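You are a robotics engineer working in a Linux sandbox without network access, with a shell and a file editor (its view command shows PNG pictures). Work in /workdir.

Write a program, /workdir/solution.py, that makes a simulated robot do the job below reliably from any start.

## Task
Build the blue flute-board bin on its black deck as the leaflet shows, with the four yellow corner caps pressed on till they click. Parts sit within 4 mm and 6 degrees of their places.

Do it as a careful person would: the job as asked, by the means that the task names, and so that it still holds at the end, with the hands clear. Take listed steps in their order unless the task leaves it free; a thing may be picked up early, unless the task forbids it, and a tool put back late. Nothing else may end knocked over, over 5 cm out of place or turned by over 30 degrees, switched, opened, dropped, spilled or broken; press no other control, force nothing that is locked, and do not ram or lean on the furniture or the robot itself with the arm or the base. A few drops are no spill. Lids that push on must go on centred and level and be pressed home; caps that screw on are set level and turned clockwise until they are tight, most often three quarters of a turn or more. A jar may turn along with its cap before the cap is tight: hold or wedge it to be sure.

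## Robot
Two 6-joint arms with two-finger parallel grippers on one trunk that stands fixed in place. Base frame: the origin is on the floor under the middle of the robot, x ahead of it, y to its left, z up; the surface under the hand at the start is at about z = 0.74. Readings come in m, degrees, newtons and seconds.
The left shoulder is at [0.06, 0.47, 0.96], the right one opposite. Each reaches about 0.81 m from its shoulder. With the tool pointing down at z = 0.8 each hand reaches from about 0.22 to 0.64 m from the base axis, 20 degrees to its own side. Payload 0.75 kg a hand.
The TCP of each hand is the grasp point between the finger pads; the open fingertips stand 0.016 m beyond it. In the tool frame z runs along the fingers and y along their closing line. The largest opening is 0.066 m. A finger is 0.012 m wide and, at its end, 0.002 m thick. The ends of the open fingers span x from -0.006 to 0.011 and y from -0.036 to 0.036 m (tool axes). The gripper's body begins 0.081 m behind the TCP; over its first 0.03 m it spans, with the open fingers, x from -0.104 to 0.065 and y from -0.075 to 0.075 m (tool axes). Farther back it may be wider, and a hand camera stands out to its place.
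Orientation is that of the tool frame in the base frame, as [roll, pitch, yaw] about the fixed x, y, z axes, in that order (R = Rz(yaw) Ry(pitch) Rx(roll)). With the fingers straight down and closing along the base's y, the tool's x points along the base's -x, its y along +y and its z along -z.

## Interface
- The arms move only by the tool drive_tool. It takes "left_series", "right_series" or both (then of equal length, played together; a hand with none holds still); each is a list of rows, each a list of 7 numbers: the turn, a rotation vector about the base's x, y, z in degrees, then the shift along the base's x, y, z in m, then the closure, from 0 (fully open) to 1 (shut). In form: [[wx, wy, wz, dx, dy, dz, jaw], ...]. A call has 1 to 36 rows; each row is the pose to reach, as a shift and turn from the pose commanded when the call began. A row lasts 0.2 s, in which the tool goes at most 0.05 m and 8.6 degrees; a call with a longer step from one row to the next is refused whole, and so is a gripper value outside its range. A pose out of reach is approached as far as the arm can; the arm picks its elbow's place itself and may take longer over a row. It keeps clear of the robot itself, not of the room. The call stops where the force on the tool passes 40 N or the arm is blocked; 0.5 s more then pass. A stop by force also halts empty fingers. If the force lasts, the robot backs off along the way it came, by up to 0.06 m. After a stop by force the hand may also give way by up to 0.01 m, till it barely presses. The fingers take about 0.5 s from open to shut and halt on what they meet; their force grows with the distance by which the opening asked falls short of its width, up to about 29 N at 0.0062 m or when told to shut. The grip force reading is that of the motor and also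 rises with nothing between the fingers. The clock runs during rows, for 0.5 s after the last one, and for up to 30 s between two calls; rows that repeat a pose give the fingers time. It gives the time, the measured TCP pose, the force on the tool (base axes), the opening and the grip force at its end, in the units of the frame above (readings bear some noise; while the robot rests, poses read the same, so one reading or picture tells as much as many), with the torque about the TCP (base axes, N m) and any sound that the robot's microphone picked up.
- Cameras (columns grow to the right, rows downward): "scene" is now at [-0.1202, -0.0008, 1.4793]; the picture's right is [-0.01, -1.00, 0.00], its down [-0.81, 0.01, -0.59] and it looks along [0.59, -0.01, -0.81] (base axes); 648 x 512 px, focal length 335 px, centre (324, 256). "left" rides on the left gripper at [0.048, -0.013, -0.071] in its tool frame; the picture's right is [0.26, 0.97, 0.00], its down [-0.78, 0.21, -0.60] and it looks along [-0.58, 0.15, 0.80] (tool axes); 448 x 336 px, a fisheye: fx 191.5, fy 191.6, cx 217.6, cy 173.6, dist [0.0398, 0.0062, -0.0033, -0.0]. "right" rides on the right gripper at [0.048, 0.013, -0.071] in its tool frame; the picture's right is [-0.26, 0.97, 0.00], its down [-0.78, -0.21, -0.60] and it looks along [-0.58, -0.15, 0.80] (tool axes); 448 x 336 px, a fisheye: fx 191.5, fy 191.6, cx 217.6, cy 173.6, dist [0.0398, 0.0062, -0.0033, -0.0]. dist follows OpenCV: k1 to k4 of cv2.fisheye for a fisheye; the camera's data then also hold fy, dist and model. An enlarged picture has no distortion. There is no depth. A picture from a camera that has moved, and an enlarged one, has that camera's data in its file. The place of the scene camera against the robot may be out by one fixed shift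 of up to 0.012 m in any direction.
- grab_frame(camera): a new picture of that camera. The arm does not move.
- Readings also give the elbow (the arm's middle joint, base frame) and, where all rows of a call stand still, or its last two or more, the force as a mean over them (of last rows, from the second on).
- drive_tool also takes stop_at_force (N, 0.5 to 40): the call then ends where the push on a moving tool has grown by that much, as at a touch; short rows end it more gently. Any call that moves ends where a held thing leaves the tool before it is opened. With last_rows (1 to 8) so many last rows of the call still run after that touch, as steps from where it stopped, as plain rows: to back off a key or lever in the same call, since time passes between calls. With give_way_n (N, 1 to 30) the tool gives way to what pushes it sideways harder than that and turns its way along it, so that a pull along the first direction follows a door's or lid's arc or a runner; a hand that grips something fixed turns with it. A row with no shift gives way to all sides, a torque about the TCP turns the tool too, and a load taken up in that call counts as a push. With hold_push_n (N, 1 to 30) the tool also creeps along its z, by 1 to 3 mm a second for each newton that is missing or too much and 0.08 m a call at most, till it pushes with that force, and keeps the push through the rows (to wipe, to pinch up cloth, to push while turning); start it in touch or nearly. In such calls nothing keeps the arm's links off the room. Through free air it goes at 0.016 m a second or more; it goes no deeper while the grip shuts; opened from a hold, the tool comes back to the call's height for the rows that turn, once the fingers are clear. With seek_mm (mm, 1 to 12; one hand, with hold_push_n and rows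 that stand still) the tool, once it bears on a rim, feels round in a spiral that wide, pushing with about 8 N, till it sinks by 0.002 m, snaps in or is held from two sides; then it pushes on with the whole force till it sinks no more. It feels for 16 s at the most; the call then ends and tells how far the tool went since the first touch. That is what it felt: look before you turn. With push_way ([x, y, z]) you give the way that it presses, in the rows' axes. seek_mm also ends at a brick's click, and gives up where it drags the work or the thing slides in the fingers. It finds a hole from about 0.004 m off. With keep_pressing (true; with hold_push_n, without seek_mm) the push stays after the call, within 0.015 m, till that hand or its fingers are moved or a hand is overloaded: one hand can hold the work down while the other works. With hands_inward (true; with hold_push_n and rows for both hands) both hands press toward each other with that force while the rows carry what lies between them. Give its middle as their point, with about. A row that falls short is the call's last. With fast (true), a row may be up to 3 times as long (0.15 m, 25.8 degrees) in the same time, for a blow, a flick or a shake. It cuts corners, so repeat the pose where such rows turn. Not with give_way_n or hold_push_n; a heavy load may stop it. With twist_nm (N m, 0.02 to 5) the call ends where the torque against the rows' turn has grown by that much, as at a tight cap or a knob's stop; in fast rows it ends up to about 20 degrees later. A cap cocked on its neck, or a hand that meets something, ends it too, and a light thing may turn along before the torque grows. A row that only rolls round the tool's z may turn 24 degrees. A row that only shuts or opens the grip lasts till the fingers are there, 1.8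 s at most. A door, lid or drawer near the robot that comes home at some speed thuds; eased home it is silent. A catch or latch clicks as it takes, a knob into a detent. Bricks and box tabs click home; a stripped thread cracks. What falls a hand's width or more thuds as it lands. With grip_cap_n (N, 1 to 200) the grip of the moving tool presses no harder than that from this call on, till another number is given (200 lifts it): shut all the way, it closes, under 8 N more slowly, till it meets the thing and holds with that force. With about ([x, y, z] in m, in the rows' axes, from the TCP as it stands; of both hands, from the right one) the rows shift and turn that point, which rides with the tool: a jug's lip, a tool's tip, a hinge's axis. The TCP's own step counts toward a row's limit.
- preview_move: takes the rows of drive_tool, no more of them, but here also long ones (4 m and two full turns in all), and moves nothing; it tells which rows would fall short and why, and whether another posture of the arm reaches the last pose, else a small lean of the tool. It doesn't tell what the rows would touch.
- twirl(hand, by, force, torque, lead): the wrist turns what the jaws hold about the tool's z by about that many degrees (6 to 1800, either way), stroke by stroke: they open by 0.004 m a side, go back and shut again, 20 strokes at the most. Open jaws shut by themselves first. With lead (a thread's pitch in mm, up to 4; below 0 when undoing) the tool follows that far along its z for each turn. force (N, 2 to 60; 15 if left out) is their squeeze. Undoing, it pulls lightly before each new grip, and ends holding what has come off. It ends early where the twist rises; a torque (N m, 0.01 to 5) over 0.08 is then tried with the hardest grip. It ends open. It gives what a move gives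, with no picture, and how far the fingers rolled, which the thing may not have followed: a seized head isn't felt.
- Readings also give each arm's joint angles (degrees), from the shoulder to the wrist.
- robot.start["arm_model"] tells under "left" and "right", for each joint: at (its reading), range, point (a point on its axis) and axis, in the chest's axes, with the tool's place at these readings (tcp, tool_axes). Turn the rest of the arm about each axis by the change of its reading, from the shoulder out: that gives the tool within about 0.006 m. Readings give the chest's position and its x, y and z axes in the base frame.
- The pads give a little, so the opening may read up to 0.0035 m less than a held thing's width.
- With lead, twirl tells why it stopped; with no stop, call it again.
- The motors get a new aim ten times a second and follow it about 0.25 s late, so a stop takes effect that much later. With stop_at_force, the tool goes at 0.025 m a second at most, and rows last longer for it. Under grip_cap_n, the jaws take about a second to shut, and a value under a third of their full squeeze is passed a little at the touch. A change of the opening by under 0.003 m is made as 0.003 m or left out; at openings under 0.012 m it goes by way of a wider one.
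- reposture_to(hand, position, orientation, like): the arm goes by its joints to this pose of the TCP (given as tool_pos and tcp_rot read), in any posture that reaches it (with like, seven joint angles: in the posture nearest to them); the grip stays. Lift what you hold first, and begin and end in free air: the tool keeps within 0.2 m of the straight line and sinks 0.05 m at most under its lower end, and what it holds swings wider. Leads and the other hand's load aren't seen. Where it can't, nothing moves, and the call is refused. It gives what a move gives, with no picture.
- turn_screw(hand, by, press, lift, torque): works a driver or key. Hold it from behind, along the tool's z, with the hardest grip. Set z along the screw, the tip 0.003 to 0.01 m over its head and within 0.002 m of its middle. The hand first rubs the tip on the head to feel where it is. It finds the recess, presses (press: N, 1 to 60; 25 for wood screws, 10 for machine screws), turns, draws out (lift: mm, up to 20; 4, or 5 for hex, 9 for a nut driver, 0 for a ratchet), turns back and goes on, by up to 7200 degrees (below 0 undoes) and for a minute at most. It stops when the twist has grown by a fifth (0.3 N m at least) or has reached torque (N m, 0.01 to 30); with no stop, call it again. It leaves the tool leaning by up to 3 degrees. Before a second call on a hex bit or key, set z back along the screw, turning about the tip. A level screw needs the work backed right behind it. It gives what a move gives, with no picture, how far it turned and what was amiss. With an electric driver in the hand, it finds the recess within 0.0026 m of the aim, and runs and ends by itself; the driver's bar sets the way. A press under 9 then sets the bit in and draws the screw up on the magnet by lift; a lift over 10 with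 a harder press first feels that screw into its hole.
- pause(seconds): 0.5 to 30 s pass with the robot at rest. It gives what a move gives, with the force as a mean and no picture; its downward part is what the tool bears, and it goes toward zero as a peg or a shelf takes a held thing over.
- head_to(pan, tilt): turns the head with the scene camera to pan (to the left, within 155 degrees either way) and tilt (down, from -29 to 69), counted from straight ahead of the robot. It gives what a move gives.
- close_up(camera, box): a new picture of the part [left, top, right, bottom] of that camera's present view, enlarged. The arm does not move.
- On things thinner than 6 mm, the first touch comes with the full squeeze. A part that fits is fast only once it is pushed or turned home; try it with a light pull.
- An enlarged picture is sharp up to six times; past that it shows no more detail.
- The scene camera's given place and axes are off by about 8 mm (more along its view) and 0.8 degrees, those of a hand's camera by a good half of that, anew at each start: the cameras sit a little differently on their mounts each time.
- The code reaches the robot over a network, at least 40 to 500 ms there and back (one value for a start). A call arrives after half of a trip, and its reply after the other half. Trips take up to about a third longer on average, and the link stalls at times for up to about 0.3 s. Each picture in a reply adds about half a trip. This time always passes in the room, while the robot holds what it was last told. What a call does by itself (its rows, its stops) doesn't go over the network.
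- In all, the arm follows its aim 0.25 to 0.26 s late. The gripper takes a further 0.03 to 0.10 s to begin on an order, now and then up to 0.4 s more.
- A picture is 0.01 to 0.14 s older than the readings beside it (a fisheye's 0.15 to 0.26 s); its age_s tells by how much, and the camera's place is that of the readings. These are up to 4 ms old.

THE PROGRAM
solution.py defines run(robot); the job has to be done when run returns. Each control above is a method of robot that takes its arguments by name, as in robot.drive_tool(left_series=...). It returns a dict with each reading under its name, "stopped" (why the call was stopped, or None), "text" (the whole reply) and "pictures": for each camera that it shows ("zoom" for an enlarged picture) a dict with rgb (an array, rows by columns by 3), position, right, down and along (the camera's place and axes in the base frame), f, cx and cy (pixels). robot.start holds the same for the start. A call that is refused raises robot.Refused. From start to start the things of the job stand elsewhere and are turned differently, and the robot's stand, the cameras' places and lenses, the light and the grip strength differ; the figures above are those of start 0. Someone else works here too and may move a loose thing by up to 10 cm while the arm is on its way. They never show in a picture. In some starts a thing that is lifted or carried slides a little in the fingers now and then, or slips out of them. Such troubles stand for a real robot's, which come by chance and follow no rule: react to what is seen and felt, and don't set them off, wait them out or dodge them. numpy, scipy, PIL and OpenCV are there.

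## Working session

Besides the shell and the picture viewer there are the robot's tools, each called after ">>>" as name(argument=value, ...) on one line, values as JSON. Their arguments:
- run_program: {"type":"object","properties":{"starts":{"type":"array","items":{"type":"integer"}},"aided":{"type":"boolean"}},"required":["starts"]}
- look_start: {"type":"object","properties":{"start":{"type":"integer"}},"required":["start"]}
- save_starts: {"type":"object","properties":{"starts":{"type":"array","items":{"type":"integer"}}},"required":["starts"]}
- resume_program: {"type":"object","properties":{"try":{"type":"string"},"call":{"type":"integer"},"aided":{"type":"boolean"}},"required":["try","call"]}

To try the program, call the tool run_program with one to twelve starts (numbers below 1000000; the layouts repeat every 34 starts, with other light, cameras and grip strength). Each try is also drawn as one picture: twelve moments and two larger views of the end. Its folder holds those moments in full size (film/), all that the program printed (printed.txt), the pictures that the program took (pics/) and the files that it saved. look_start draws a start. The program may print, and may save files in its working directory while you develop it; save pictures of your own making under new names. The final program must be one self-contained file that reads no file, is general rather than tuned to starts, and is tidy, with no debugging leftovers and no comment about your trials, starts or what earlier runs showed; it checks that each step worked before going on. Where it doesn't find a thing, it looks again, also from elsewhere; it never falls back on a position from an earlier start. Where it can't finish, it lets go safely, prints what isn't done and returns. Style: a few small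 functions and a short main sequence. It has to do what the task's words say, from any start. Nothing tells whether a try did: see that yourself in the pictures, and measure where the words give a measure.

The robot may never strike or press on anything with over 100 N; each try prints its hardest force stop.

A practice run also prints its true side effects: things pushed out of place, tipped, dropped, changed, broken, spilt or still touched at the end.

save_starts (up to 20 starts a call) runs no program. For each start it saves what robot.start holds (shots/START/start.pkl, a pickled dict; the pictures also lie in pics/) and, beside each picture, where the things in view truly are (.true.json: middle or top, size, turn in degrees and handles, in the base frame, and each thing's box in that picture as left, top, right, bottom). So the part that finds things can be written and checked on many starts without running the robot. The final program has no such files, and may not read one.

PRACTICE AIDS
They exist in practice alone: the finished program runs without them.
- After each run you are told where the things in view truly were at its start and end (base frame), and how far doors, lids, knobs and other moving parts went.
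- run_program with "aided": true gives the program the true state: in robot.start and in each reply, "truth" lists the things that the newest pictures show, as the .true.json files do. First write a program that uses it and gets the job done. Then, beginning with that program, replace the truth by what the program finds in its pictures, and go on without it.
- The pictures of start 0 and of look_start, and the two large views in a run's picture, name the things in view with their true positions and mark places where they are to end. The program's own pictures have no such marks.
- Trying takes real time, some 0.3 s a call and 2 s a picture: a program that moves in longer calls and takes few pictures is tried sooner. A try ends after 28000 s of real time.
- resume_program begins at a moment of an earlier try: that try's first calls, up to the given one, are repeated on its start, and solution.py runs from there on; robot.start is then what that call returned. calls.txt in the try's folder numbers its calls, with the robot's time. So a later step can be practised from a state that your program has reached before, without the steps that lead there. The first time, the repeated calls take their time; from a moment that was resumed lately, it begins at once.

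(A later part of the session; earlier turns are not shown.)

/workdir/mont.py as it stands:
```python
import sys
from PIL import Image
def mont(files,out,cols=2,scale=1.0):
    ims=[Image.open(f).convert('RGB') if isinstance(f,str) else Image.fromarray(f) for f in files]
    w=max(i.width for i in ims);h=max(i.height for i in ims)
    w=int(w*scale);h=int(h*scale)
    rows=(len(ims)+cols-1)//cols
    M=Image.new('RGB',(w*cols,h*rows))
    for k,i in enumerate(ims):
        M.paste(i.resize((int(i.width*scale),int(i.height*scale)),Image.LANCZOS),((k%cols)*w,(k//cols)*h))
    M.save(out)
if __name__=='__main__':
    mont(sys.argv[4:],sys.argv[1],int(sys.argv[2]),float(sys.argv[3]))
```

```bash
cd /workdir && ls && cat build.sh && wc -l src/*.py dbg.py && cat src/a_geometry.py
```

```text
__pycache__
an1.py
an2.py
an3.py
build.sh
cal1.py
cal2.py
cal3.py
dbg.py
dev.py
dimfit.py
exp1.py
kin0.py
lay.py
mont.py
pics
plot.py
runs
shots
sol.py
solution.py
src
start0
t1.py
v
vis0.py
cat src/*.py > sol.py
  175 src/a_geometry.py
  177 src/b_vision.py
  149 src/c_arms.py
   37 dbg.py
  538 total
"""Builds the flute-board bin. Lengths are in millimetres and angles in degrees throughout."""
import itertools

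import cv2
import numpy as np
from scipy.spatial import ConvexHull
from scipy.spatial.transform import Rotation

inv, norm = np.linalg.inv, np.linalg.norm
TABLE = 740.0


class Trouble(Exception):
    """A step has not worked."""


# ---------------------------------------------------------------- poses

def pose(place=(0, 0, 0), turn=(0, 0, 0)):
    """A 4x4 pose from a place and a rotation vector."""
    T = np.eye(4)
    T[:3, :3] = cv2.Rodrigues(np.radians(np.array(turn, float)))[0]
    T[:3, 3] = place
    return T


def shift(x=0.0, y=0.0, z=0.0):
    return pose((x, y, z))


def spin(x=0.0, y=0.0, z=0.0):
    return pose(turn=(x, y, z))


def apply(T, points):
    return np.asarray(points, float) @ T[:3, :3].T + T[:3, 3]


def unit(vectors):
    return vectors / (norm(vectors, axis=-1, keepdims=True) + 1e-12)


def turn_between(A, B):
    """The rotation vector, in the base's axes, that takes pose A to pose B."""
    return Rotation.from_matrix(B[:3, :3] @ A[:3, :3].T).as_rotvec(degrees=True)


def heading(vector):
    return np.degrees(np.arctan2(vector[1], vector[0]))


def placed(T, place):
    """The pose T, moved to another place."""
    T = T.copy()
    T[:3, 3] = place
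    return T


# ---------------------------------------------------------------- shapes

def box(x, y, z):
    return np.array(list(itertools.product(x, y, z)), float)


def lathe(profile, sides=20):
    angles = np.arange(sides) * 2 * np.pi / sides
    return np.array([[r * np.cos(a), r * np.sin(a), z] for r, z in profile for a in angles])


class Shape:
    """A union of convex pieces. Those in `pieces` have their edges sampled; `bulk` only hides things."""

    def __init__(self, pieces, bulk=(), step=1.5):
        hulls = [ConvexHull(p) for p in [*pieces, *bulk]]
        self.planes = [np.unique(h.equations.round(6), axis=0) for h in hulls]
        self.corners = np.vstack([h.points for h in hulls])
        self.middle = (self.corners.min(0) + self.corners.max(0)) / 2
        self.radius = norm(self.corners - self.middle, axis=1).max()
        rows = np.array([[*row, k] for k in range(len(pieces)) for row in self.edge_samples(hulls[k], step)])
        rows = rows.reshape(-1, 14)
        for k, planes in enumerate(self.planes):
            for a, b in ((6, 9), (9, 6)):
                beside = rows[:, :3] + 0.2 * rows[:, a:a + 3] - 0.1 * rows[:, b:b + 3]
                rows = rows[((beside @ planes[:, :3].T + planes[:, 3]).max(1) > 0) | (rows[:, 13] == k)]
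        self.points, self.tangents, self.face1, self.face2 = (rows[:, k:k + 3] for k in (0, 3, 6, 9))
        self.spacing = rows[:, 12]

    @staticmethod
    def edge_samples(hull, step):
        normals = hull.equations[:, :3]
        for i, j in np.ndindex(hull.neighbors.shape):
            other = hull.neighbors[i, j]
            if other > i and normals[i] @ normals[other] < 0.9999:
                a, b = hull.points[np.delete(hull.simplices[i], j)]
                count = max(1, round(norm(b - a) / step))
                for t in (np.arange(count) + 0.5) / count:
                    yield [*(a + (b - a) * t), *unit(b - a), *normals[i], *normals[other], norm(b - a) / count]

    def hides(self, eye, points):
        """Which of the points the shape hides from the eye."""
        rays = points - eye
        length = norm(rays, axis=1)
        along = np.clip(rays @ (self.middle - eye) / length ** 2, 0, 1)
        near = np.flatnonzero(norm(eye + rays * along[:, None] - self.middle, axis=1) < self.radius)
        hidden = np.zeros(len(points), bool)
        for planes in self.planes if len(near) else ():
            slope = planes[:, :3] @ rays[near].T + 1e-9
            cut = -(planes[:, :3] @ eye + planes[:, 3] + 0.05)[:, None] / slope
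            enter, leave = np.where(slope < 0, cut, 0).max(0), np.where(slope > 0, cut, 1).min(0)
            hidden[near] |= enter < np.minimum(leave, 1 - 0.3 / length[near])
        return hidden

    def gap(self, points):
        """About how far the nearest of the points is from the shape; below zero if it is inside."""
        return min((points @ planes[:, :3].T + planes[:, 3]).max(1).min() for planes in self.planes)


def deck_shape():
    pieces = [box((-114.5, 114.5), (-84.5, 84.5), (0, 5.3))]
    for s in (1, -1):
        pieces += [box((-89.9, 89.9), (66.15 * s, 73.85 * s), (0, 27.5)),
                   box((96.15 * s, 103.85 * s), (-59.9, 59.9), (0, 27.5))]
    for sx, sy, s in itertools.product((1, -1), repeat=3):
        rim = ((-14.5, 14.5), (10.1 * s, 14.5 * s))
        pieces += [box(*sides, (0, 28)) + [100 * sx, 70 * sy, 0] for sides in (rim, rim[::-1])]
    clips = [box((3.6 * sx, 5.2 * sx), (39.4 * sy, 66.2 * sy), (0, 26)) for sx in (1, -1) for sy in (1, -1)]
    return Shape(pieces + clips)


def post_shape():
    """The grooves face +x and +y."""
    shaft = (22, 112)
    return Shape([box((-10, 4.7), (-10, 4.7), shaft), box((-10, 10), (-10, -2.35), shaft),
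                  box((-10, -2.35), (-10, 10), shaft), box((2.35, 10), (2.35, 10), shaft),
                  box((-9.75, 9.75), (-9.75, 9.75), (0, 22)), lathe([(3.9, 112), (3.9, 118), (2.8, 121)])], step=1)


def finger_shape(side):
    tip = np.vstack([box((-2.4, 7.4), (0.1, 1.8), (16.2,)), box((-19.1, 16.6), (4.75, 22.3), (-30,))])
    root = np.vstack([box((-19.5, 18), (4.5, 23), (-29,)), box((-27, 29), (4, 28), (-40, -54))])
    slide = box((-27, 22), (4, 28), (-54, -70))
    return Shape([tip * [1, side, 1]], [root * [1, side, 1], slide * [1, side, 1]], step=1)


DECK = deck_shape()
POST = post_shape()
LONG_WALL = Shape([box((-94.5, 94.5), (-2, 2), (0, 87))])
SHORT_WALL = Shape([box((-64.5, 64.5), (-2, 2), (0, 89.5))])
CHANNEL = Shape([box((-89, 89), (-6, 6), (0, 16))])
CAP = Shape([lathe([(15, 0), (15, 13), (12, 16)], 32)], step=1)
FINGERS = [finger_shape(1), finger_shape(-1)]
GRIPPER = Shape([], [box((-40, 28), (-78, 78), (-97, -68)), box((-45, 30), (-30, 30), (-215, -97)),
                     box((-128, -45), (-25, 25), (-136, -90))])
HAND_CAMERA = Shape([], [box((-12, 12), (-12, 12), (-22, 0))])
LINK = Shape([], [box((-38, 38), (-38, 38), (-25, 325))])


class Body:
    """Something with a pose, which may ride on another body."""

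    def __init__(self, name, shape=None, colour=None, local=None, parent=None):
        self.name, self.shape, self.colour, self.parent = name, shape, colour, parent
        self.local = np.eye(4) if local is None else local

    @property
    def T(self):
        return self.parent.T @ self.local if self.parent else self.local

    def ride_on(self, parent):
        self.local = inv(parent.T) @ self.T if parent else self.T
        self.parent = parent

    def rides_on(self, other):
        return self is other or (self.parent is not None and self.parent.rides_on(other))
```

```bash
cd /workdir && cat src/b_vision.py
```

```text
# ---------------------------------------------------------------- fitting shapes to pictures

def ramp(value, zero, one):
    return np.clip((value - zero) / (one - zero), 0, 1)


class Camera(Body):
    def __init__(self, name, first, parent=None):
        axes = np.array([first['right'], first['down'], first['along']]).T
        super().__init__(name, local=pose(first['position'] * 1000, Rotation.from_matrix(axes).as_rotvec(degrees=True)))
        self.ride_on(parent)
        self.cast = 0.0
        self.first = Picture(self, first)


class Picture:
    def __init__(self, camera, data):
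        self.camera, self.rgb, self.dist = camera, data['rgb'], data.get('dist')
        self.focal = np.array([data['f'], data.get('fy', data['f'])])
        self.centre = np.array([data['cx'], data['cy']]) - 0.5
        self.size = np.array(self.rgb.shape[1::-1])
        self.tones = cv2.GaussianBlur(10 * np.sqrt(self.rgb.astype(np.float32) + 4), (0, 0), 0.7)
        self.masks = {}

    def project(self, points):
        q = apply(inv(self.camera.T), points)
        if self.dist is None:
            return q[..., :2] / np.maximum(q[..., 2:], 1) * self.focal + self.centre
        angle = np.arctan2(norm(q[..., :2], axis=-1, keepdims=True), q[..., 2:])
        return unit(q[..., :2]) * angle * np.polyval([*self.dist[::-1], 1], angle ** 2) * self.focal + self.centre

    def shows(self, pixels):
        inside = ((pixels > 4) & (pixels < self.size - 5)).all(-1)
        return inside if self.dist is None else inside & (norm(pixels - self.centre, axis=-1) < 0.47 * self.size[0])

    def mask(self, colour):
        """How much each pixel looks like that colour, from 0 to 1."""
        if not self.masks:
            smooth = cv2.GaussianBlur(self.rgb.astype(np.float32), (0, 0), 1) + 6
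            warmth, value = np.log(smooth[..., 0] / smooth[..., 2]) - self.camera.cast, smooth[..., 1]
            neutral = ramp(warmth, 0.4, 0.25) * ramp(warmth, -0.5, -0.3)
            self.masks = {'black': neutral * ramp(value, 130, 100), 'grey': neutral * ramp(value, 45, 65),
                          'blue': ramp(warmth, -0.2, -0.5), 'yellow': ramp(warmth, 0.95, 1.3),
                          'finger': ramp(smooth.max(2), 76, 51)}
        return self.masks[colour]


def sample(image, pixels, how=cv2.INTER_LINEAR):
    pixels = pixels.astype(np.float32)
    return cv2.remap(image, pixels[..., 0], pixels[..., 1], how, borderMode=cv2.BORDER_REPLICATE)


def hidden_by(bodies, eye, points):
    hidden = np.zeros(len(points), bool)
    for body in bodies:
        back = inv(body.T)
        hidden[~hidden] = body.shape.hides(apply(back, eye), apply(back, points[~hidden]))
    return hidden


class Edges:
    """The edge samples of some bodies that a picture should show, and where the picture has them."""

    def __init__(self, picture, bodies, solids, outline):
        self.picture, self.bodies = picture, bodies
        eye = picture.camera.T[:3, 3]
        rows = [self.candidates(body, eye, outline) for body in bodies]
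        self.owner = np.concatenate([np.full(len(r), k) for k, r in enumerate(rows)])
        self.rows = np.vstack(rows)
        points, _, outward = self.world()
        keep = ~hidden_by(solids, eye, points)
        for colour in {body.colour for body in bodies} if outline else ():
            mine = keep & np.array([body.colour == colour for body in bodies])[self.owner]
            behind = eye + 4 * (points[mine] + 2 * outward[mine] - eye)
            keep[mine] = ~hidden_by([s for s in solids if s.colour == colour], eye, behind)
        self.rows, self.owner = self.rows[keep], self.owner[keep]

    def candidates(self, body, eye, outline):
        shape, T = body.shape, body.T
        sight = apply(inv(T), eye) - shape.points
        front1, front2 = (sight * shape.face1).sum(1) > 0, (sight * shape.face2).sum(1) > 0
        crease = front1 & ((shape.face1 * shape.face2).sum(1) < 0.9) & (not outline)
        pixels = self.picture.project(apply(T, shape.points))
        spacing = norm(self.picture.project(apply(T, shape.points + shape.tangents)) - pixels, axis=1) * shape.spacing
        sparse = np.arange(len(pixels)) * 0.618034 % 1 < spacing / 4
        outward = unit(np.cross(sight, shape.tangents))
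        outward *= np.sign((outward * (shape.face1 + shape.face2)).sum(1))[:, None]
        keep = ((front1 ^ front2) | crease) & sparse & self.picture.shows(pixels)
        return np.hstack([shape.points, shape.tangents, outward])[keep]

    def world(self):
        T = np.array([body.T for body in self.bodies])[self.owner]
        points, tangents, outward = np.einsum('nij,nkj->kni', T[:, :3, :3], self.rows.reshape(-1, 3, 3))
        return points + T[:, :3, 3], tangents, outward

    def frame(self):
        """Pixels of the samples, the edges' directions and outward normals there, and pixels per millimetre."""
        points, tangents, outward = self.world()
        pixels = self.picture.project(points)
        along = unit(self.picture.project(points + 0.1 * tangents) - pixels)
        normals = along[:, ::-1] * [1, -1]
        scale = ((self.picture.project(points + 0.1 * outward) - pixels) * normals).sum(1) * 10
        return pixels, along, normals * np.sign(scale)[:, None], abs(scale)

    def find_outlines(self, reach):
        """Looks up to `reach` millimetres to either side for the end of each body's colour."""
        pixels, _, self.normals, scale = self.frame()
        stride = np.clip(reach * scale / 24, 0.5, 4)
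        spots = pixels[:, None] + (self.normals * stride[:, None])[:, None] * np.arange(-28, 29)[:, None]
        profile = np.zeros(spots.shape[:2])
        for k in np.unique(self.owner):
            profile[self.owner == k] = sample(self.picture.mask(self.bodies[k].colour), spots[self.owner == k])
        total = np.cumsum(profile, 1)
        drop, offsets = (2 * total[:, 4:-4] - total[:, :-8] - total[:, 8:]) / 4, np.arange(-24, 25) + 0.5
        best = (drop * np.exp(-0.5 * (offsets / 24) ** 2)).argmax(1)
        self.found = pixels + self.normals * (offsets[best] * stride)[:, None]
        self.weights = ramp(drop[np.arange(len(best)), best], 0.2, 0.6)
        self.spread = np.maximum(reach * scale / 4, 1.5)

    def find_edges(self, reach):
        """Looks up to `reach` pixels to either side for the nearest clear edge."""
        pixels, along, self.normals, _ = self.frame()
        offsets = np.arange(-reach - 1, reach + 1.01, 0.5)
        spots = pixels[:, None] + self.normals[:, None] * offsets[:, None]
        profile = sum(sample(self.picture.tones, spots + k * along[:, None], cv2.INTER_CUBIC) for k in range(-2, 3)) / 5
        slope = norm(profile[:, 2:] - profile[:, :-2], axis=2)
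        before, peak, after, offsets = slope[:, :-2], slope[:, 1:-1], slope[:, 2:], offsets[2:-2]
        score = (peak >= before) * (peak > after) * np.minimum(peak, 12) * np.exp(-0.5 * (offsets / (0.6 * reach)) ** 2)
        best = np.arange(len(pixels)), score.argmax(1)
        fraction = 0.25 * (before - after)[best] / np.minimum((before - 2 * peak + after)[best], -1e-6)
        self.found = pixels + self.normals * (offsets[best[1]] + np.clip(fraction, -0.5, 0.5))[:, None]
        self.weights = ramp(peak[best], 1.5, 6) * (score[best] > 0)
        self.spread = np.full(len(pixels), reach / 5)

    def equations(self, free):
        """Misses in pixels, and how they change with the six pose numbers of each free body."""
        points = self.world()[0]
        pixels = self.picture.project(points)
        self.misses = ((pixels - self.found) * self.normals).sum(1)
        slope = np.stack([((self.picture.project(points + d) - pixels) * self.normals).sum(1) * 100
                          for d in 0.01 * np.eye(3)], 1)
        columns = []
        for body in free:
            T = body.T
            sign = np.array([b.rides_on(body) for b in self.bodies], float) - self.picture.camera.rides_on(body)
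            push = slope * sign[self.owner, None]
            columns += [push @ T[:3, :3], np.radians(np.cross(points - T[:3, 3], push)) @ T[:3, :3]]
        return np.hstack(columns), self.misses, self.weights / (self.spread ** 2 + self.misses ** 2) / 8


def fit(pictures, bodies, free, solids, reach):
    """Moves the free bodies till the edges of `bodies` lie on those in the pictures.

    `free` gives each one's doubt as six numbers (three shifts, three turns, in its own axes) and `reach`
    how far off the outlines may be. Returns for each body the share of its edges that are matched.
    """
    first = [body.local for body in free]
    prior = np.diag(1 / np.concatenate([np.array(doubt, float) + 1e-3 for doubt in free.values()]) ** 2)
    x = np.zeros(len(prior))
    coarse = [(True, r) for r in reach * 0.62 ** np.arange(-0.5, 8).clip(0) if r > 1.5]
    for stage, (outline, span) in enumerate(coarse + [(False, r) for r in (5, 4, 3, 2, 2)]):
        if stage <= len(coarse) or span == 3:
            views = [e for e in (Edges(p, bodies, solids, outline) for p in pictures) if len(e.rows)]
        for edges in views:
            edges.find_outlines(span) if outline else edges.find_edges(span)
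        for _ in range(3 if views else 0):
            J, misses, weights = (np.concatenate(part) for part in zip(*(e.equations(free) for e in views)))
            x -= np.linalg.solve(J.T @ (J * weights[:, None]) + prior, J.T @ (weights * misses) + prior @ x)
            for body, local, change in zip(free, first, x.reshape(-1, 6)):
                body.local = local @ pose(change[:3], change[3:])
    shares = {}
    for k, body in enumerate(bodies):
        hits = [((e.weights > 0.2) & (abs(e.misses) < 0.8))[e.owner == k] for e in views]
        shares[body] = sum(h.sum() for h in hits) / (sum(len(h) for h in hits) + 10)
    return shares
```

```bash
cd /workdir && cat src/c_arms.py dbg.py t1.py
```

```text
# ---------------------------------------------------------------- arms

UPPER_ARM, FOREARM, HAND = 305.8, 300.0, 199.7
STICTION = np.array([0.15, 1.15, 0.45, 0.15, 0.2, 0.15])  # by how much each joint trails its command
OPENING = 66.0


def grip_pose(towards=0.0, lean=0.0):
    """Fingers down with the camera behind them as seen along the heading `towards`, leaning ahead by `lean`."""
    return spin(z=towards) @ spin(y=180 - lean)


class Arm:
    def __init__(self, rig, side):
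        self.rig, self.side = rig, side
        self.shoulder = 1000 * (np.array(rig.reply['chest position']) + rig.reply['arm_model'][side]['point'][1])
        self.error, self.slack, self.closure = np.eye(4), np.zeros(6), 0.0
        self.hand = Body(side + ' hand', GRIPPER, 'black')
        self.fingers = [Body('finger', shape, 'finger', parent=self.hand) for shape in FINGERS]
        self.links = [Body('link', LINK, 'black'), Body('link', LINK, 'black')]
        self.update(rig.reply)
        self.camera = Camera(side, rig.reply['pictures'][side], self.hand)
        self.solids = [self.hand, *self.fingers, *self.links, Body('camera', HAND_CAMERA, 'black', parent=self.camera)]

    def update(self, reply):
        turn = Rotation.from_euler('xyz', reply[self.side + '_tcp_rot'], degrees=True).as_rotvec(degrees=True)
        self.reading = pose(1000 * np.array(reply[self.side + '_tool_pos']), turn)
        self.joints = self.inverse(self.reading)
        self.opening = 1000 * reply[self.side + '_opening']
        self.force = np.array(reply[self.side + '_ft_force'])
        self.hand.local = self.corrected(self.reading, self.error)
        for finger, side in zip(self.fingers, (1, -1)):
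            finger.local = shift(y=side * self.opening / 2)
        self.links[0].local, self.links[1].local = self.forward(self.joints)[:2]

    def forward(self, q):
        """Poses of the upper arm, the forearm and the tool."""
        upper = shift(*self.shoulder) @ spin(z=q[0]) @ spin(y=q[1])
        fore = upper @ shift(z=UPPER_ARM) @ spin(y=q[2])
        return upper, fore, fore @ shift(z=FOREARM) @ spin(z=q[3]) @ spin(y=q[4]) @ spin(z=q[5]) @ shift(z=HAND)

    def inverse(self, T):
        wrist = apply(T, (0, 0, -HAND)) - self.shoulder
        bend = np.arccos(np.clip((wrist @ wrist - UPPER_ARM ** 2 - FOREARM ** 2) / (2 * UPPER_ARM * FOREARM), -1, 1))
        rise = np.arctan2(norm(wrist[:2]), wrist[2])
        rise -= np.arctan2(FOREARM * np.sin(bend), UPPER_ARM + FOREARM * np.cos(bend))
        R = (spin(z=heading(wrist)) @ spin(y=np.degrees(rise + bend)))[:3, :3].T @ T[:3, :3]
        return np.array([heading(wrist), np.degrees(rise), np.degrees(bend), heading(R[:, 2]),
                         np.degrees(np.arccos(np.clip(R[2, 2], -1, 1))), heading((-R[2, 0], R[2, 1]))])

    def corrected(self, T, error):
        """Applies an error of the readings, which is kept in axes that turn with the arm."""
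        axes = pose(T[:3, 3], (0, 0, heading(T[:3, 3] - self.shoulder)))
        return axes @ error @ inv(axes) @ T

    def learn(self):
        """Takes the hand's fitted pose as the truth behind the present reading."""
        axes = pose(self.reading[:3, 3], (0, 0, heading(self.reading[:3, 3] - self.shoulder)))
        self.error = inv(axes) @ self.hand.local @ inv(self.reading) @ axes

    def joints_for(self, T):
        guess = self.corrected(T, inv(self.error))
        for _ in range(2):
            guess = guess @ inv(self.corrected(guess, self.error)) @ T
        return self.inverse(guess)

    def line(self, T, speed):
        """Joint angles, row by row, that take the tool straight to T."""
        start, end = self.joints, self.joints_for(T)
        a, b = self.forward(start)[2][:3, 3], self.forward(end)[2][:3, 3]
        steps = [self.forward(start + (end - start) * t)[2] for t in np.linspace(0, 1, 9)]
        turn = 8 * max(norm(turn_between(A, B)) for A, B in zip(steps, steps[1:]))
        count = int(max(norm(b - a) / speed, turn / 6.5)) + 1
        return [self.inverse(placed(self.forward(start + (end - start) * t)[2], a + (b - a) * t))
                for t in np.linspace(0, 1, count + 1)[1:]]

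    def follow(self, path, hold=1, **options):
        """Plays joint angles, leading each joint by what its friction takes."""
        start, slack, last, rows = self.joints, self.slack.copy(), self.joints, []
        origin = self.forward(start + slack)[2]
        for q in path:
            moving = abs(q - last) > 0.04
            slack, last = np.where(moving, np.sign(q - last) * np.maximum(STICTION, slack * np.sign(q - last)), slack), np.where(moving, q, last)
            T = self.forward(q + slack)[2]
            rows.append([*turn_between(origin, T), *(T[:3, 3] - origin[:3, 3]) / 1000, self.closure])
        reply = self.rig.drive(**{self.side + '_series': rows + rows[-1:] * hold}, fast=not options, **options)
        self.slack = np.clip(path[-1] + slack - self.joints, -1.5 * STICTION, 1.5 * STICTION)
        if reply['stopped']:
            self.slack = np.sign(self.joints - start) * STICTION
        return reply

    def move(self, T, speed=40, **options):
        path = self.line(T, speed)
        while path:
            reply = self.follow(path[:22], hold=len(path) <= 22, **options)
            path = [] if reply['stopped'] else path[22:]
        return reply

    def settle(self, T, within=1.5, point=(0, 0, 0), tries=5):
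        """Moves to T and corrects till the tool's `point` is that near its place."""
        for _ in range(tries):
            self.move(T)
            if norm(apply(self.hand.T, point) - apply(T, point)) < within and norm(turn_between(self.hand.T, T)) < 1:
                break

    def open_to(self, width, **options):
        self.closure = float(np.clip(1 - width / OPENING, 0, 1))
        return self.rig.drive(**{self.side + '_series': [[0, 0, 0, 0, 0, 0, self.closure]] * 2}, **options)


class Rig:
    """The robot with its cameras, and the things it knows of."""

    def __init__(self, robot):
        self.robot, self.reply, self.things = robot, robot.start, []
        self.scene = Camera('scene', robot.start['pictures']['scene'])
        self.arms = self.left, self.right = Arm(self, 'left'), Arm(self, 'right')

    def take(self, reply):
        self.reply = reply
        for arm in self.arms:
            arm.update(reply)
        return reply

    def drive(self, **arguments):
        return self.take(self.robot.drive_tool(**arguments))

    def solids(self):
        return self.things + self.left.solids + self.right.solids

    def picture(self, camera, points=None, margin=12):
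        """A new picture: the whole view, or an enlargement round the points."""
        if points is None:
            return Picture(camera, self.robot.grab_frame(camera=camera.name)['pictures'][camera.name])
        size = camera.first.size
        pixels = np.clip(camera.first.project(points), 0, size)
        shape = size / size[0] if camera is self.scene else np.ones(2)
        half = shape * np.clip(((np.ptp(pixels, axis=0) / 2 + margin) / shape).max(), size[0] / 12, size[1] / 2 - 1)
        middle = np.clip((pixels.min(0) + pixels.max(0)) / 2, half, size - half)
        corners = [int(v) for v in (*(middle - half), *(middle + half))]
        return Picture(camera, self.robot.close_up(camera=camera.name, box=corners)['pictures']['zoom'])

    def fit(self, pictures, bodies, free, reach):
        shares = fit(pictures, bodies, free, self.solids(), reach)
        for arm in self.arms:
            arm.learn()
        return shares

"""development helpers: logging, overlays, truth"""
import os,sys,time,pickle,numpy as np,cv2
np.set_printoptions(linewidth=200,suppress=True,precision=2)
LOG=open('log.txt','a',buffering=1); N=[0]; CALLS=[0]; T0=time.time()
def log(*a): print('[%d %ds]'%(CALLS[0],time.time()-T0),*a,file=LOG)
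def overlay(S,pic,bodies,solids,scale=1.5):
    im=cv2.resize(pic.rgb,None,fx=scale,fy=scale,interpolation=cv2.INTER_CUBIC); im=(255*(im/255.)**0.75).astype(np.uint8)
    e=S.Edges(pic,bodies,solids,False)
    if len(e.rows):
        e.find_edges(2); u=e.frame()[0]; ok=(e.weights>.2)&(abs(((u-e.found)*e.normals).sum(1))<.8)
        for p,o in zip(u,ok): cv2.circle(im,tuple(((p+.5)*scale*16-8).astype(int)),13,(0,255,0) if o else (255,0,0),-1,cv2.LINE_AA,4)
    return im
def save(ims,tag):
    H=max(i.shape[0] for i in ims); im=np.hstack([np.pad(i,((0,H-i.shape[0]),(0,0),(0,0))) for i in ims])
    os.makedirs('ov',exist_ok=True); name='ov/%04d_%d_%s.jpg'%(CALLS[0],N[0],tag); N[0]+=1; cv2.imwrite(name,im[...,::-1],[1,85]); return name
def hook(S,robot,overlays=True):
    f0=S.fit
    def fit(pictures,bodies,free,solids,reach,*a,**k):
        before={b:b.local for b in free}; t=time.time(); r=f0(pictures,bodies,free,solids,reach,*a,**k); t=time.time()-t
        n=save([overlay(S,p,bodies,solids) for p in pictures],bodies[0].name.replace(' ','')) if overlays else ''
        d=lambda b:(lambda D:np.r_[D[:3,3],S.turn_between(np.eye(4),D)])(S.inv(before[b])@b.local).round(1)
        log('fit %.1fs'%t,n[3:-4],' '.join('%s=%.2f'%(b.name,v) for b,v in r.items()),'|',' '.join('%s%s'%(b.name,d(b).tolist()) for b in free))
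        return r
    S.fit=fit
    class R:
        start=robot.start; Refused=robot.Refused; truth=None
        def __getattr__(s,k):
            def call(**a):
                CALLS[0]+=1; o=getattr(robot,k)(**a)
                if o.get('truth') and k=='grab_frame': R.truth=o['truth']
                if k=='drive_tool':
                    known=('t:','left_','right_','left joints','right joints','chest','head')
                    extra=[l for l in o['text'].split('\n') if not l.startswith(known)]
                    if extra or o['stopped']: log('  says',extra,'| stopped:',o['stopped'])
                return o
            return call
    return R()
import pickle, sol as S, numpy as np, time
np.set_printoptions(linewidth=200,suppress=True,precision=2)
class R: start=pickle.load(open('shots/2/start.pkl','rb'))
rig=S.Rig(R)
for a in rig.arms:
    print(a.joints,R.start[a.side+'_joint angles'],abs(a.forward(a.joints)[2]-a.reading).max())
    t=time.time(); l=a.camera.local; print(rig.fit([a.camera.first],a.fingers,{a.camera:[4,4,4,.3,.3,.3]},12).values(),a.camera.local[:3,3]-l[:3,3],time.time()-t)
print(len(S.DECK.points),len(S.POST.points))
```

```bash
cd /workdir && ls runs runs/006_start2 runs/006_start2/pics start0/pics; cat exp1.py | head -80; cat lay.py; python lay.py | head -80
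```

```text
runs:
002_start1
003_start1
004_start2
005_start2
006_start2
007_start3
008_start2
009_start2
010_start2
011_start2
012_start2

runs/006_start2:
calls.txt
film
film.png
log.txt
pics
printed.txt
solution.py

runs/006_start2/pics:
000_left.json
000_left.png
000_right.json
000_right.png
000_scene.json
000_scene.png
005_scene.json
005_scene.png
006_zoom.json
006_zoom.png
007_zoom.json
007_zoom.png
008_zoom.json
008_zoom.png
014_right.json
014_right.png
015_zoom.json
015_zoom.png
021_right.json
021_right.png
022_zoom.json
022_zoom.png
028_right.json
028_right.png
029_zoom.json
029_zoom.png
035_right.json
035_right.png
036_zoom.json
036_zoom.png
044_left.json
044_left.png
045_zoom.json
045_zoom.png
051_left.json
051_left.png
052_zoom.json
052_zoom.png
058_left.json
058_left.png
059_zoom.json
059_zoom.png
064_left.json
064_left.png
065_zoom.json
065_zoom.png
068_left.json
068_left.png
069_zoom.json
069_zoom.png
073_left.json
073_left.png
074_zoom.json
074_zoom.png
083_right.json
083_right.png
084_zoom.json
084_zoom.png
087_right.json
087_right.png
088_zoom.json
088_zoom.png
092_right.json
092_right.png
093_zoom.json
093_zoom.png
096_right.json
096_right.png
097_zoom.json
097_zoom.png
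101_left.json
101_left.png
102_zoom.json
102_zoom.png
104_scene.json
104_scene.png
105_zoom.json
105_zoom.png
108_left.json
108_left.png
109_zoom.json
109_zoom.png
111_scene.json
111_scene.png
112_zoom.json
112_zoom.png
126_right.json
126_right.png
127_zoom.json
127_zoom.png
130_right.json
130_right.png
131_zoom.json
131_zoom.png
134_right.json
134_right.png
135_zoom.json
135_zoom.png
139_right.json
139_right.png
140_zoom.json
140_zoom.png
143_left.json
143_left.png
144_zoom.json
144_zoom.png
146_scene.json
146_scene.png
147_zoom.json
147_zoom.png
150_left.json
150_left.png
151_zoom.json
151_zoom.png
153_scene.json
153_scene.png
154_zoom.json
154_zoom.png
167_right.json
167_right.png
168_zoom.json
168_zoom.png
171_right.json
171_right.png
172_zoom.json
172_zoom.png
175_right.json
175_right.png
176_zoom.json
176_zoom.png
180_right.json
180_right.png
181_zoom.json
181_zoom.png
184_left.json
184_left.png
185_zoom.json
185_zoom.png
187_scene.json
187_scene.png
188_zoom.json
188_zoom.png
191_left.json
191_left.png
192_zoom.json
192_zoom.png
194_scene.json
194_scene.png
195_zoom.json
195_zoom.png

start0/pics:
000_left.json
000_left.png
000_right.json
000_right.png
000_scene.json
000_scene.png
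import sys,os,time
sys.path.insert(0,'/workdir')
from dev import *
def run(robot):
    b=Bot(robot); log=open('log.txt','w')
    def shot(h,zs):
        robot.pause(seconds=0.5)
        p=robot.grab_frame(camera=h)['pictures'][h]
        for P,half in zs: zoomat(robot,h,p,P,half)
    D=[0.449,0.019,0.755]
    b.go('left',[0.25,0.5,1.1]); b.go('right',[0.3,-0.45,1.05])
    shot('scene',[(D,50),([0.44,-0.3,0.8],50),([0.44,0.28,0.8],60)])
    for h,P,az,tilt in [('right',[0.45,-0.03,0.87],50,15),('right',[0.48,-0.06,0.85],0,10),('right',[0.40,-0.02,0.83],100,10),('right',[0.40,0.0,0.85],55,30),
                        ('left',[0.45,0.06,0.89],-45,10),('left',[0.42,0.05,0.84],-90,0),('left',[0.48,0.10,0.87],0,10)]:
        if h=='left' and az==-45: b.go('right',[0.3,-0.45,1.05])
        p,_=b.pose(h); b.go(h,[p[0],p[1],max(p[2],0.93)]); b.go(h,[P[0],P[1],0.93],tool(az,tilt))
        b.go(h,P,tool(az,tilt)); print(b.o['text'],file=log)
        shot(h,[(D,100)])
    b.go('left',[0.4,0.2,0.98])
    for P,az,tilt in [([0.44,0.28,0.9],32,0),([0.36,0.22,0.88],32,30),([0.46,0.26,0.9],-58,0)]:
        b.go('left',P,tool(az,tilt)); shot('left',[([0.42,0.27,0.8],100)])
    b.go('left',[0.35,0.2,1.0]); b.go('left',[0.33,0.07,0.93],tool(-70,70)); b.show('left')
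    h='right'
    for P,az in [([0.454,-0.272,0.845],-29),([0.289,-0.131,0.762],50),([0.241,-0.347,0.762],97)]:
        b.go(h,[P[0],P[1],0.95],tool(az)); b.go(h,np.array(P)+[0,0,0.04],tool(az),it=2);  shot(h,[(P,70)])
        b.go(h,P,tool(az)); b.show(h); shot(h,[(P,70)])
        b.grip(h,1); b.show(h); shot(h,[(P,70)])
        b.go(h,[P[0],P[1],1.0],tool(az)); b.show(h); shot(h,[(b.pose(h)[0],70)])
        for a2,t2 in [(60,0),(60,35)]:
            b.go(h,[0.36,-0.12,1.05],tool(a2,t2)); b.show(h)
            p,R=b.pose(h); q=p+R[:,2]*(0.08 if P[2]>0.8 else 0)
            shot('left',[(q,25 if P[2]<0.8 else 40)]); shot('scene',[(q,40)])
        b.go(h,[P[0],P[1],1.0],tool(az)); b.go(h,np.array(P)+[0,0,0.04],tool(az),it=2); b.go(h,P,tool(az),stop_at_force=15); b.show(h); b.grip(h,0); b.go(h,[P[0],P[1],0.95])
import json,glob,sys
for s in range(20):
    th={}
    for c in ['scene','left','right']:
        for t in json.load(open(f'shots/{s}/pics/000_{c}.true.json'))['things']:
            th[(t['name'],tuple(t['centre']))]=t
    print('start',s)
    names=sorted(set(k[0] for k in th))
    for n in names:
        L=[t for k,t in th.items() if k[0]==n]
        print('  ',n[:12],L[0]['size'],L[0]['foot_top_z'],' '.join('(%.3f %.3f %d)'%(t['centre'][0],t['centre'][1],t['yaw']) for t in L))
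start 0
   bin deck [0.229, 0.169, 0.028] [0.74, 0.768] (0.354 0.103 -59)
   corner cap [0.03, 0.03, 0.016] [0.74, 0.756] (0.568 0.051 -56) (0.309 -0.130 13) (0.365 -0.272 -27) (0.230 -0.082 13)
   edge channel [0.178, 0.012, 0.016] [0.74, 0.756] (0.494 -0.187 -90) (0.367 -0.362 153)
   grooved corn [0.02, 0.02, 0.121] [0.746, 0.867] (0.603 -0.093 -101) (0.593 -0.147 -11) (0.583 -0.201 -101) (0.573 -0.255 -11)
   long bin wal [0.189, 0.004, 0.087] [0.748, 0.835] (0.559 0.383 -104) (0.608 0.371 -104)
   short bin wa [0.129, 0.004, 0.09] [0.748, 0.837] (0.414 0.421 -104) (0.462 0.408 -104) (0.511 0.396 -104)
start 1
   bin deck [0.229, 0.169, 0.028] [0.74, 0.768] (0.426 0.118 -37)
   corner cap [0.03, 0.03, 0.016] [0.74, 0.756] (0.245 0.177 -55) (0.209 -0.139 -96) (0.313 -0.164 68) (0.530 -0.125 -136)
   edge channel [0.178, 0.012, 0.016] [0.74, 0.756] (0.301 -0.326 86) (0.437 -0.442 -162)
   grooved corn [0.02, 0.02, 0.121] [0.746, 0.867] (0.437 -0.184 -107) (0.421 -0.236 -17) (0.406 -0.289 -107) (0.390 -0.342 -17)
   long bin wal [0.189, 0.004, 0.087] [0.748, 0.835] (0.389 0.394 -71) (0.436 0.411 -71)
   short bin wa [0.129, 0.004, 0.09] [0.748, 0.837] (0.248 0.344 -71) (0.295 0.361 -71) (0.342 0.377 -71)
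start 2
   bin deck [0.229, 0.169, 0.028] [0.74, 0.768] (0.449 0.019 85)
   corner cap [0.03, 0.03, 0.016] [0.74, 0.756] (0.548 -0.147 -173) (0.225 -0.071 -163) (0.289 -0.131 161) (0.370 -0.141 -24)
   edge channel [0.178, 0.012, 0.016] [0.74, 0.756] (0.621 -0.188 -91) (0.241 -0.347 97)
   grooved corn [0.02, 0.02, 0.121] [0.746, 0.867] (0.480 -0.224 -119) (0.454 -0.272 -29) (0.427 -0.320 -119) (0.400 -0.368 -29)
   long bin wal [0.189, 0.004, 0.087] [0.748, 0.835] (0.485 0.310 -58) (0.527 0.337 -58)
   short bin wa [0.129, 0.004, 0.09] [0.748, 0.837] (0.358 0.230 -58) (0.401 0.256 -58) (0.443 0.283 -58)
start 3
   bin deck [0.229, 0.169, 0.028] [0.74, 0.768] (0.461 0.038 -4)
   corner cap [0.03, 0.03, 0.016] [0.74, 0.756] (0.255 0.087 -88) (0.262 -0.043 177) (0.383 -0.186 84) (0.512 -0.101 -179)
   edge channel [0.178, 0.012, 0.016] [0.74, 0.756] (0.491 -0.316 84) (0.555 -0.488 -29)
   grooved corn [0.02, 0.02, 0.121] [0.746, 0.867] (0.590 -0.194 -89) (0.591 -0.249 1) (0.593 -0.304 -89) (0.594 -0.359 1)
   long bin wal [0.189, 0.004, 0.087] [0.748, 0.835] (0.479 0.308 -100) (0.528 0.299 -100)
   short bin wa [0.129, 0.004, 0.09] [0.748, 0.837] (0.331 0.334 -100) (0.381 0.325 -100) (0.430 0.317 -100)
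start 4
   bin deck [0.229, 0.169, 0.028] [0.74, 0.768] (0.321 0.116 80)
   corner cap [0.03, 0.03, 0.016] [0.74, 0.756] (0.466 -0.321 -75) (0.615 0.220 131) (0.638 -0.304 97) (0.457 -0.222 62)
   edge channel [0.178, 0.012, 0.016] [0.74, 0.756] (0.335 -0.353 -37) (0.303 -0.140 150)
   grooved corn [0.02, 0.02, 0.121] [0.746, 0.867] (0.526 -0.053 -88) (0.528 -0.108 2) (0.530 -0.163 -88) (0.532 -0.218 2)
   long bin wal [0.189, 0.004, 0.087] [0.748, 0.835] (0.392 0.412 -71) (0.440 0.428 -71)
   short bin wa [0.129, 0.004, 0.09] [0.748, 0.837] (0.250 0.364 -71) (0.297 0.380 -71) (0.345 0.396 -71)
start 5
   bin deck [0.229, 0.169, 0.028] [0.74, 0.768] (0.436 0.137 -9)
   corner cap [0.03, 0.03, 0.016] [0.74, 0.756] (0.454 -0.032 -44) (0.460 -0.150 -8) (0.450 -0.365 -80) (0.644 0.130 80)
   edge channel [0.178, 0.012, 0.016] [0.74, 0.756] (0.510 -0.147 -92) (0.368 -0.151 65)
   grooved corn [0.02, 0.02, 0.121] [0.746, 0.867] (0.677 -0.114 -96) (0.672 -0.169 -6) (0.666 -0.224 -96) (0.660 -0.278 -6)
   long bin wal [0.189, 0.004, 0.087] [0.748, 0.835] (0.653 0.391 -81) (0.702 0.399 -81)
   short bin wa [0.129, 0.004, 0.09] [0.748, 0.837] (0.504 0.369 -81) (0.554 0.376 -81) (0.603 0.384 -81)
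start 6
   bin deck [0.229, 0.169, 0.028] [0.74, 0.768] (0.294 0.158 83)
   corner cap [0.03, 0.03, 0.016] [0.74, 0.756] (0.305 -0.152 8) (0.546 -0.160 39) (0.212 -0.315 16) (0.304 -0.063 -169)
   edge channel [0.178, 0.012, 0.016] [0.74, 0.756] (0.244 -0.141 -84) (0.285 -0.016 -2)
   grooved corn [0.02, 0.02, 0.121] [0.746, 0.867] (0.406 -0.144 -74) (0.421 -0.197 16) (0.436 -0.250 -74) (0.451 -0.303 16)
   long bin wal [0.189, 0.004, 0.087] [0.748, 0.835] (0.368 0.424 -93) (0.418 0.421 -93)
   short bin wa [0.129, 0.004, 0.09] [0.748, 0.837] (0.218 0.432 -93) (0.268 0.429 -93) (0.318 0.426 -93)
start 7
   bin deck [0.229, 0.169, 0.028] [0.74, 0.768] (0.456 0.055 -173)
   corner cap [0.03, 0.03, 0.016] [0.74, 0.756] (0.637 -0.338 8) (0.448 -0.246 14) (0.522 -0.492 126) (0.497 -0.105 -99)
   edge channel [0.178, 0.012, 0.016] [0.74, 0.756] (0.284 -0.353 -85) (0.335 -0.158 8)
   grooved corn [0.02, 0.02, 0.121] [0.746, 0.867] (0.519 -0.193 -86) (0.523 -0.248 4) (0.526 -0.303 -86) (0.529 -0.358 4)
   long bin wal [0.189, 0.004, 0.087] [0.748, 0.835] (0.417 0.350 -63) (0.462 0.373 -63)
   short bin wa [0.129, 0.004, 0.09] [0.748, 0.837] (0.284 0.281 -63) (0.328 0.304 -63) (0.373 0.327 -63)
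start 8
   bin deck [0.229, 0.169, 0.028] [0.74, 0.768] (0.365 0.175 169)
   corner cap [0.03, 0.03, 0.016] [0.74, 0.756] (0.725 -0.267 -138) (0.407 0.016 164) (0.633 -0.127 83) (0.489 0.019 -162)
   edge channel [0.178, 0.012, 0.016] [0.74, 0.756] (0.262 -0.231 -90) (0.500 -0.101 -174)
   grooved corn [0.02, 0.02, 0.121] [0.746, 0.867] (0.470 -0.171 -118) (0.443 -0.219 -28) (0.417 -0.268 -118) (0.391 -0.316 -28)
   long bin wal [0.189, 0.004, 0.087] [0.748, 0.835] (0.500 0.397 -102) (0.549 0.387 -102)
   short bin wa [0.129, 0.004, 0.09] [0.748, 0.837] (0.353 0.429 -102) (0.402 0.418 -102) (0.451 0.408 -102)
start 9
   bin deck [0.229, 0.169, 0.028] [0.74, 0.768] (0.564 -0.007 -110)
   corner cap [0.03, 0.03, 0.016] [0.74, 0.756] (0.309 -0.196 69) (0.702 -0.181 -144) (0.391 -0.017 92) (0.708 -0.291 144)
   edge channel [0.178, 0.012, 0.016] [0.74, 0.756] (0.335 -0.320 -83) (0.405 -0.203 -98)
   grooved corn [0.02, 0.02, 0.121] [0.746, 0.867] (0.557 -0.202 -117) (0.532 -0.251 -27) (0.507 -0.300 -117) (0.483 -0.349 -27)
   long bin wal [0.189, 0.004, 0.087] [0.748, 0.835] (0.444 0.323 -96) (0.494 0.318 -96)
   short bin wa [0.129, 0.004, 0.09] [0.748, 0.837] (0.295 0.340 -96) (0.344 0.334 -96) (0.394 0.329 -96)
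start 10
   bin deck [0.229, 0.169, 0.028] [0.74, 0.768] (0.524 0.038 -111)
   corner cap [0.03, 0.03, 0.016] [0.74, 0.756] (0.364 -0.126 44) (0.679 -0.419 89) (0.650 -0.220 -122) (0.520 -0.155 60)
   edge channel [0.178, 0.012, 0.016] [0.74, 0.756] (0.305 -0.234 90) (0.459 -0.340 -89)
   grooved corn [0.02, 0.02, 0.121] [0.746, 0.867] (0.562 -0.257 -102) (0.551 -0.311 -12) (0.539 -0.365 -102) (0.528 -0.419 -12)
   long bin wal [0.189, 0.004, 0.087] [0.748, 0.835] (0.564 0.311 -113) (0.610 0.292 -113)
   short bin wa [0.129, 0.004, 0.09] [0.748, 0.837] (0.426 0.370 -113) (0.472 0.351 -113) (0.518 0.331 -113)
start 11
   bin deck [0.229, 0.169, 0.028] [0.74, 0.768] (0.354 0.073 22)
   corner cap [0.03, 0.03, 0.016] [0.74, 0.756] (0.526 -0.005 107) (0.361 -0.197 162) (0.394 -0.116 -162) (0.586 -0.404 -27)Exception ignored on flushing sys.stdout:
BrokenPipeError: [Errno 32] Broken pipe
```

View /workdir/shots/2/pics/000_scene.png

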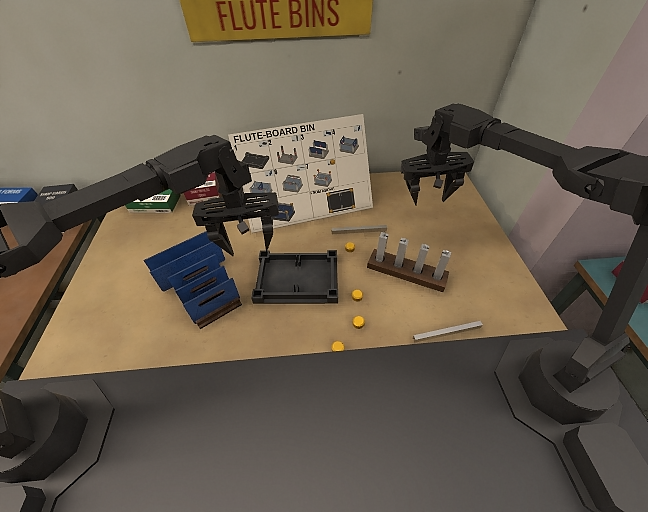

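```bash
cd /workdir && ls runs/002_start1/pics runs/003_start1/pics v | head -120
```

```text
runs/002_start1/pics:
000_left.json
000_left.png
000_right.json
000_right.png
000_scene.json
000_scene.png

runs/003_start1/pics:
000_left.json
000_left.png
000_right.json
000_right.png
000_scene.json
000_scene.png
002_scene.json
002_scene.png
003_zoom.json
003_zoom.png
004_zoom.json
004_zoom.png
005_zoom.json
005_zoom.png
006_zoom.json
006_zoom.png
007_zoom.json
007_zoom.png
008_zoom.json
008_zoom.png
009_zoom.json
009_zoom.png
010_zoom.json
010_zoom.png
011_zoom.json
011_zoom.png

v:
Ts.pkl
a.png
an1.npy
b.png
```

```bash
cd /workdir && P=runs/006_start2/pics && python mont.py v/m.png 3 1.0 $P/014_right.png $P/015_zoom.png $P/029_zoom.png $P/092_right.png $P/093_zoom.png $P/097_zoom.png
```

```text
(no output)
```

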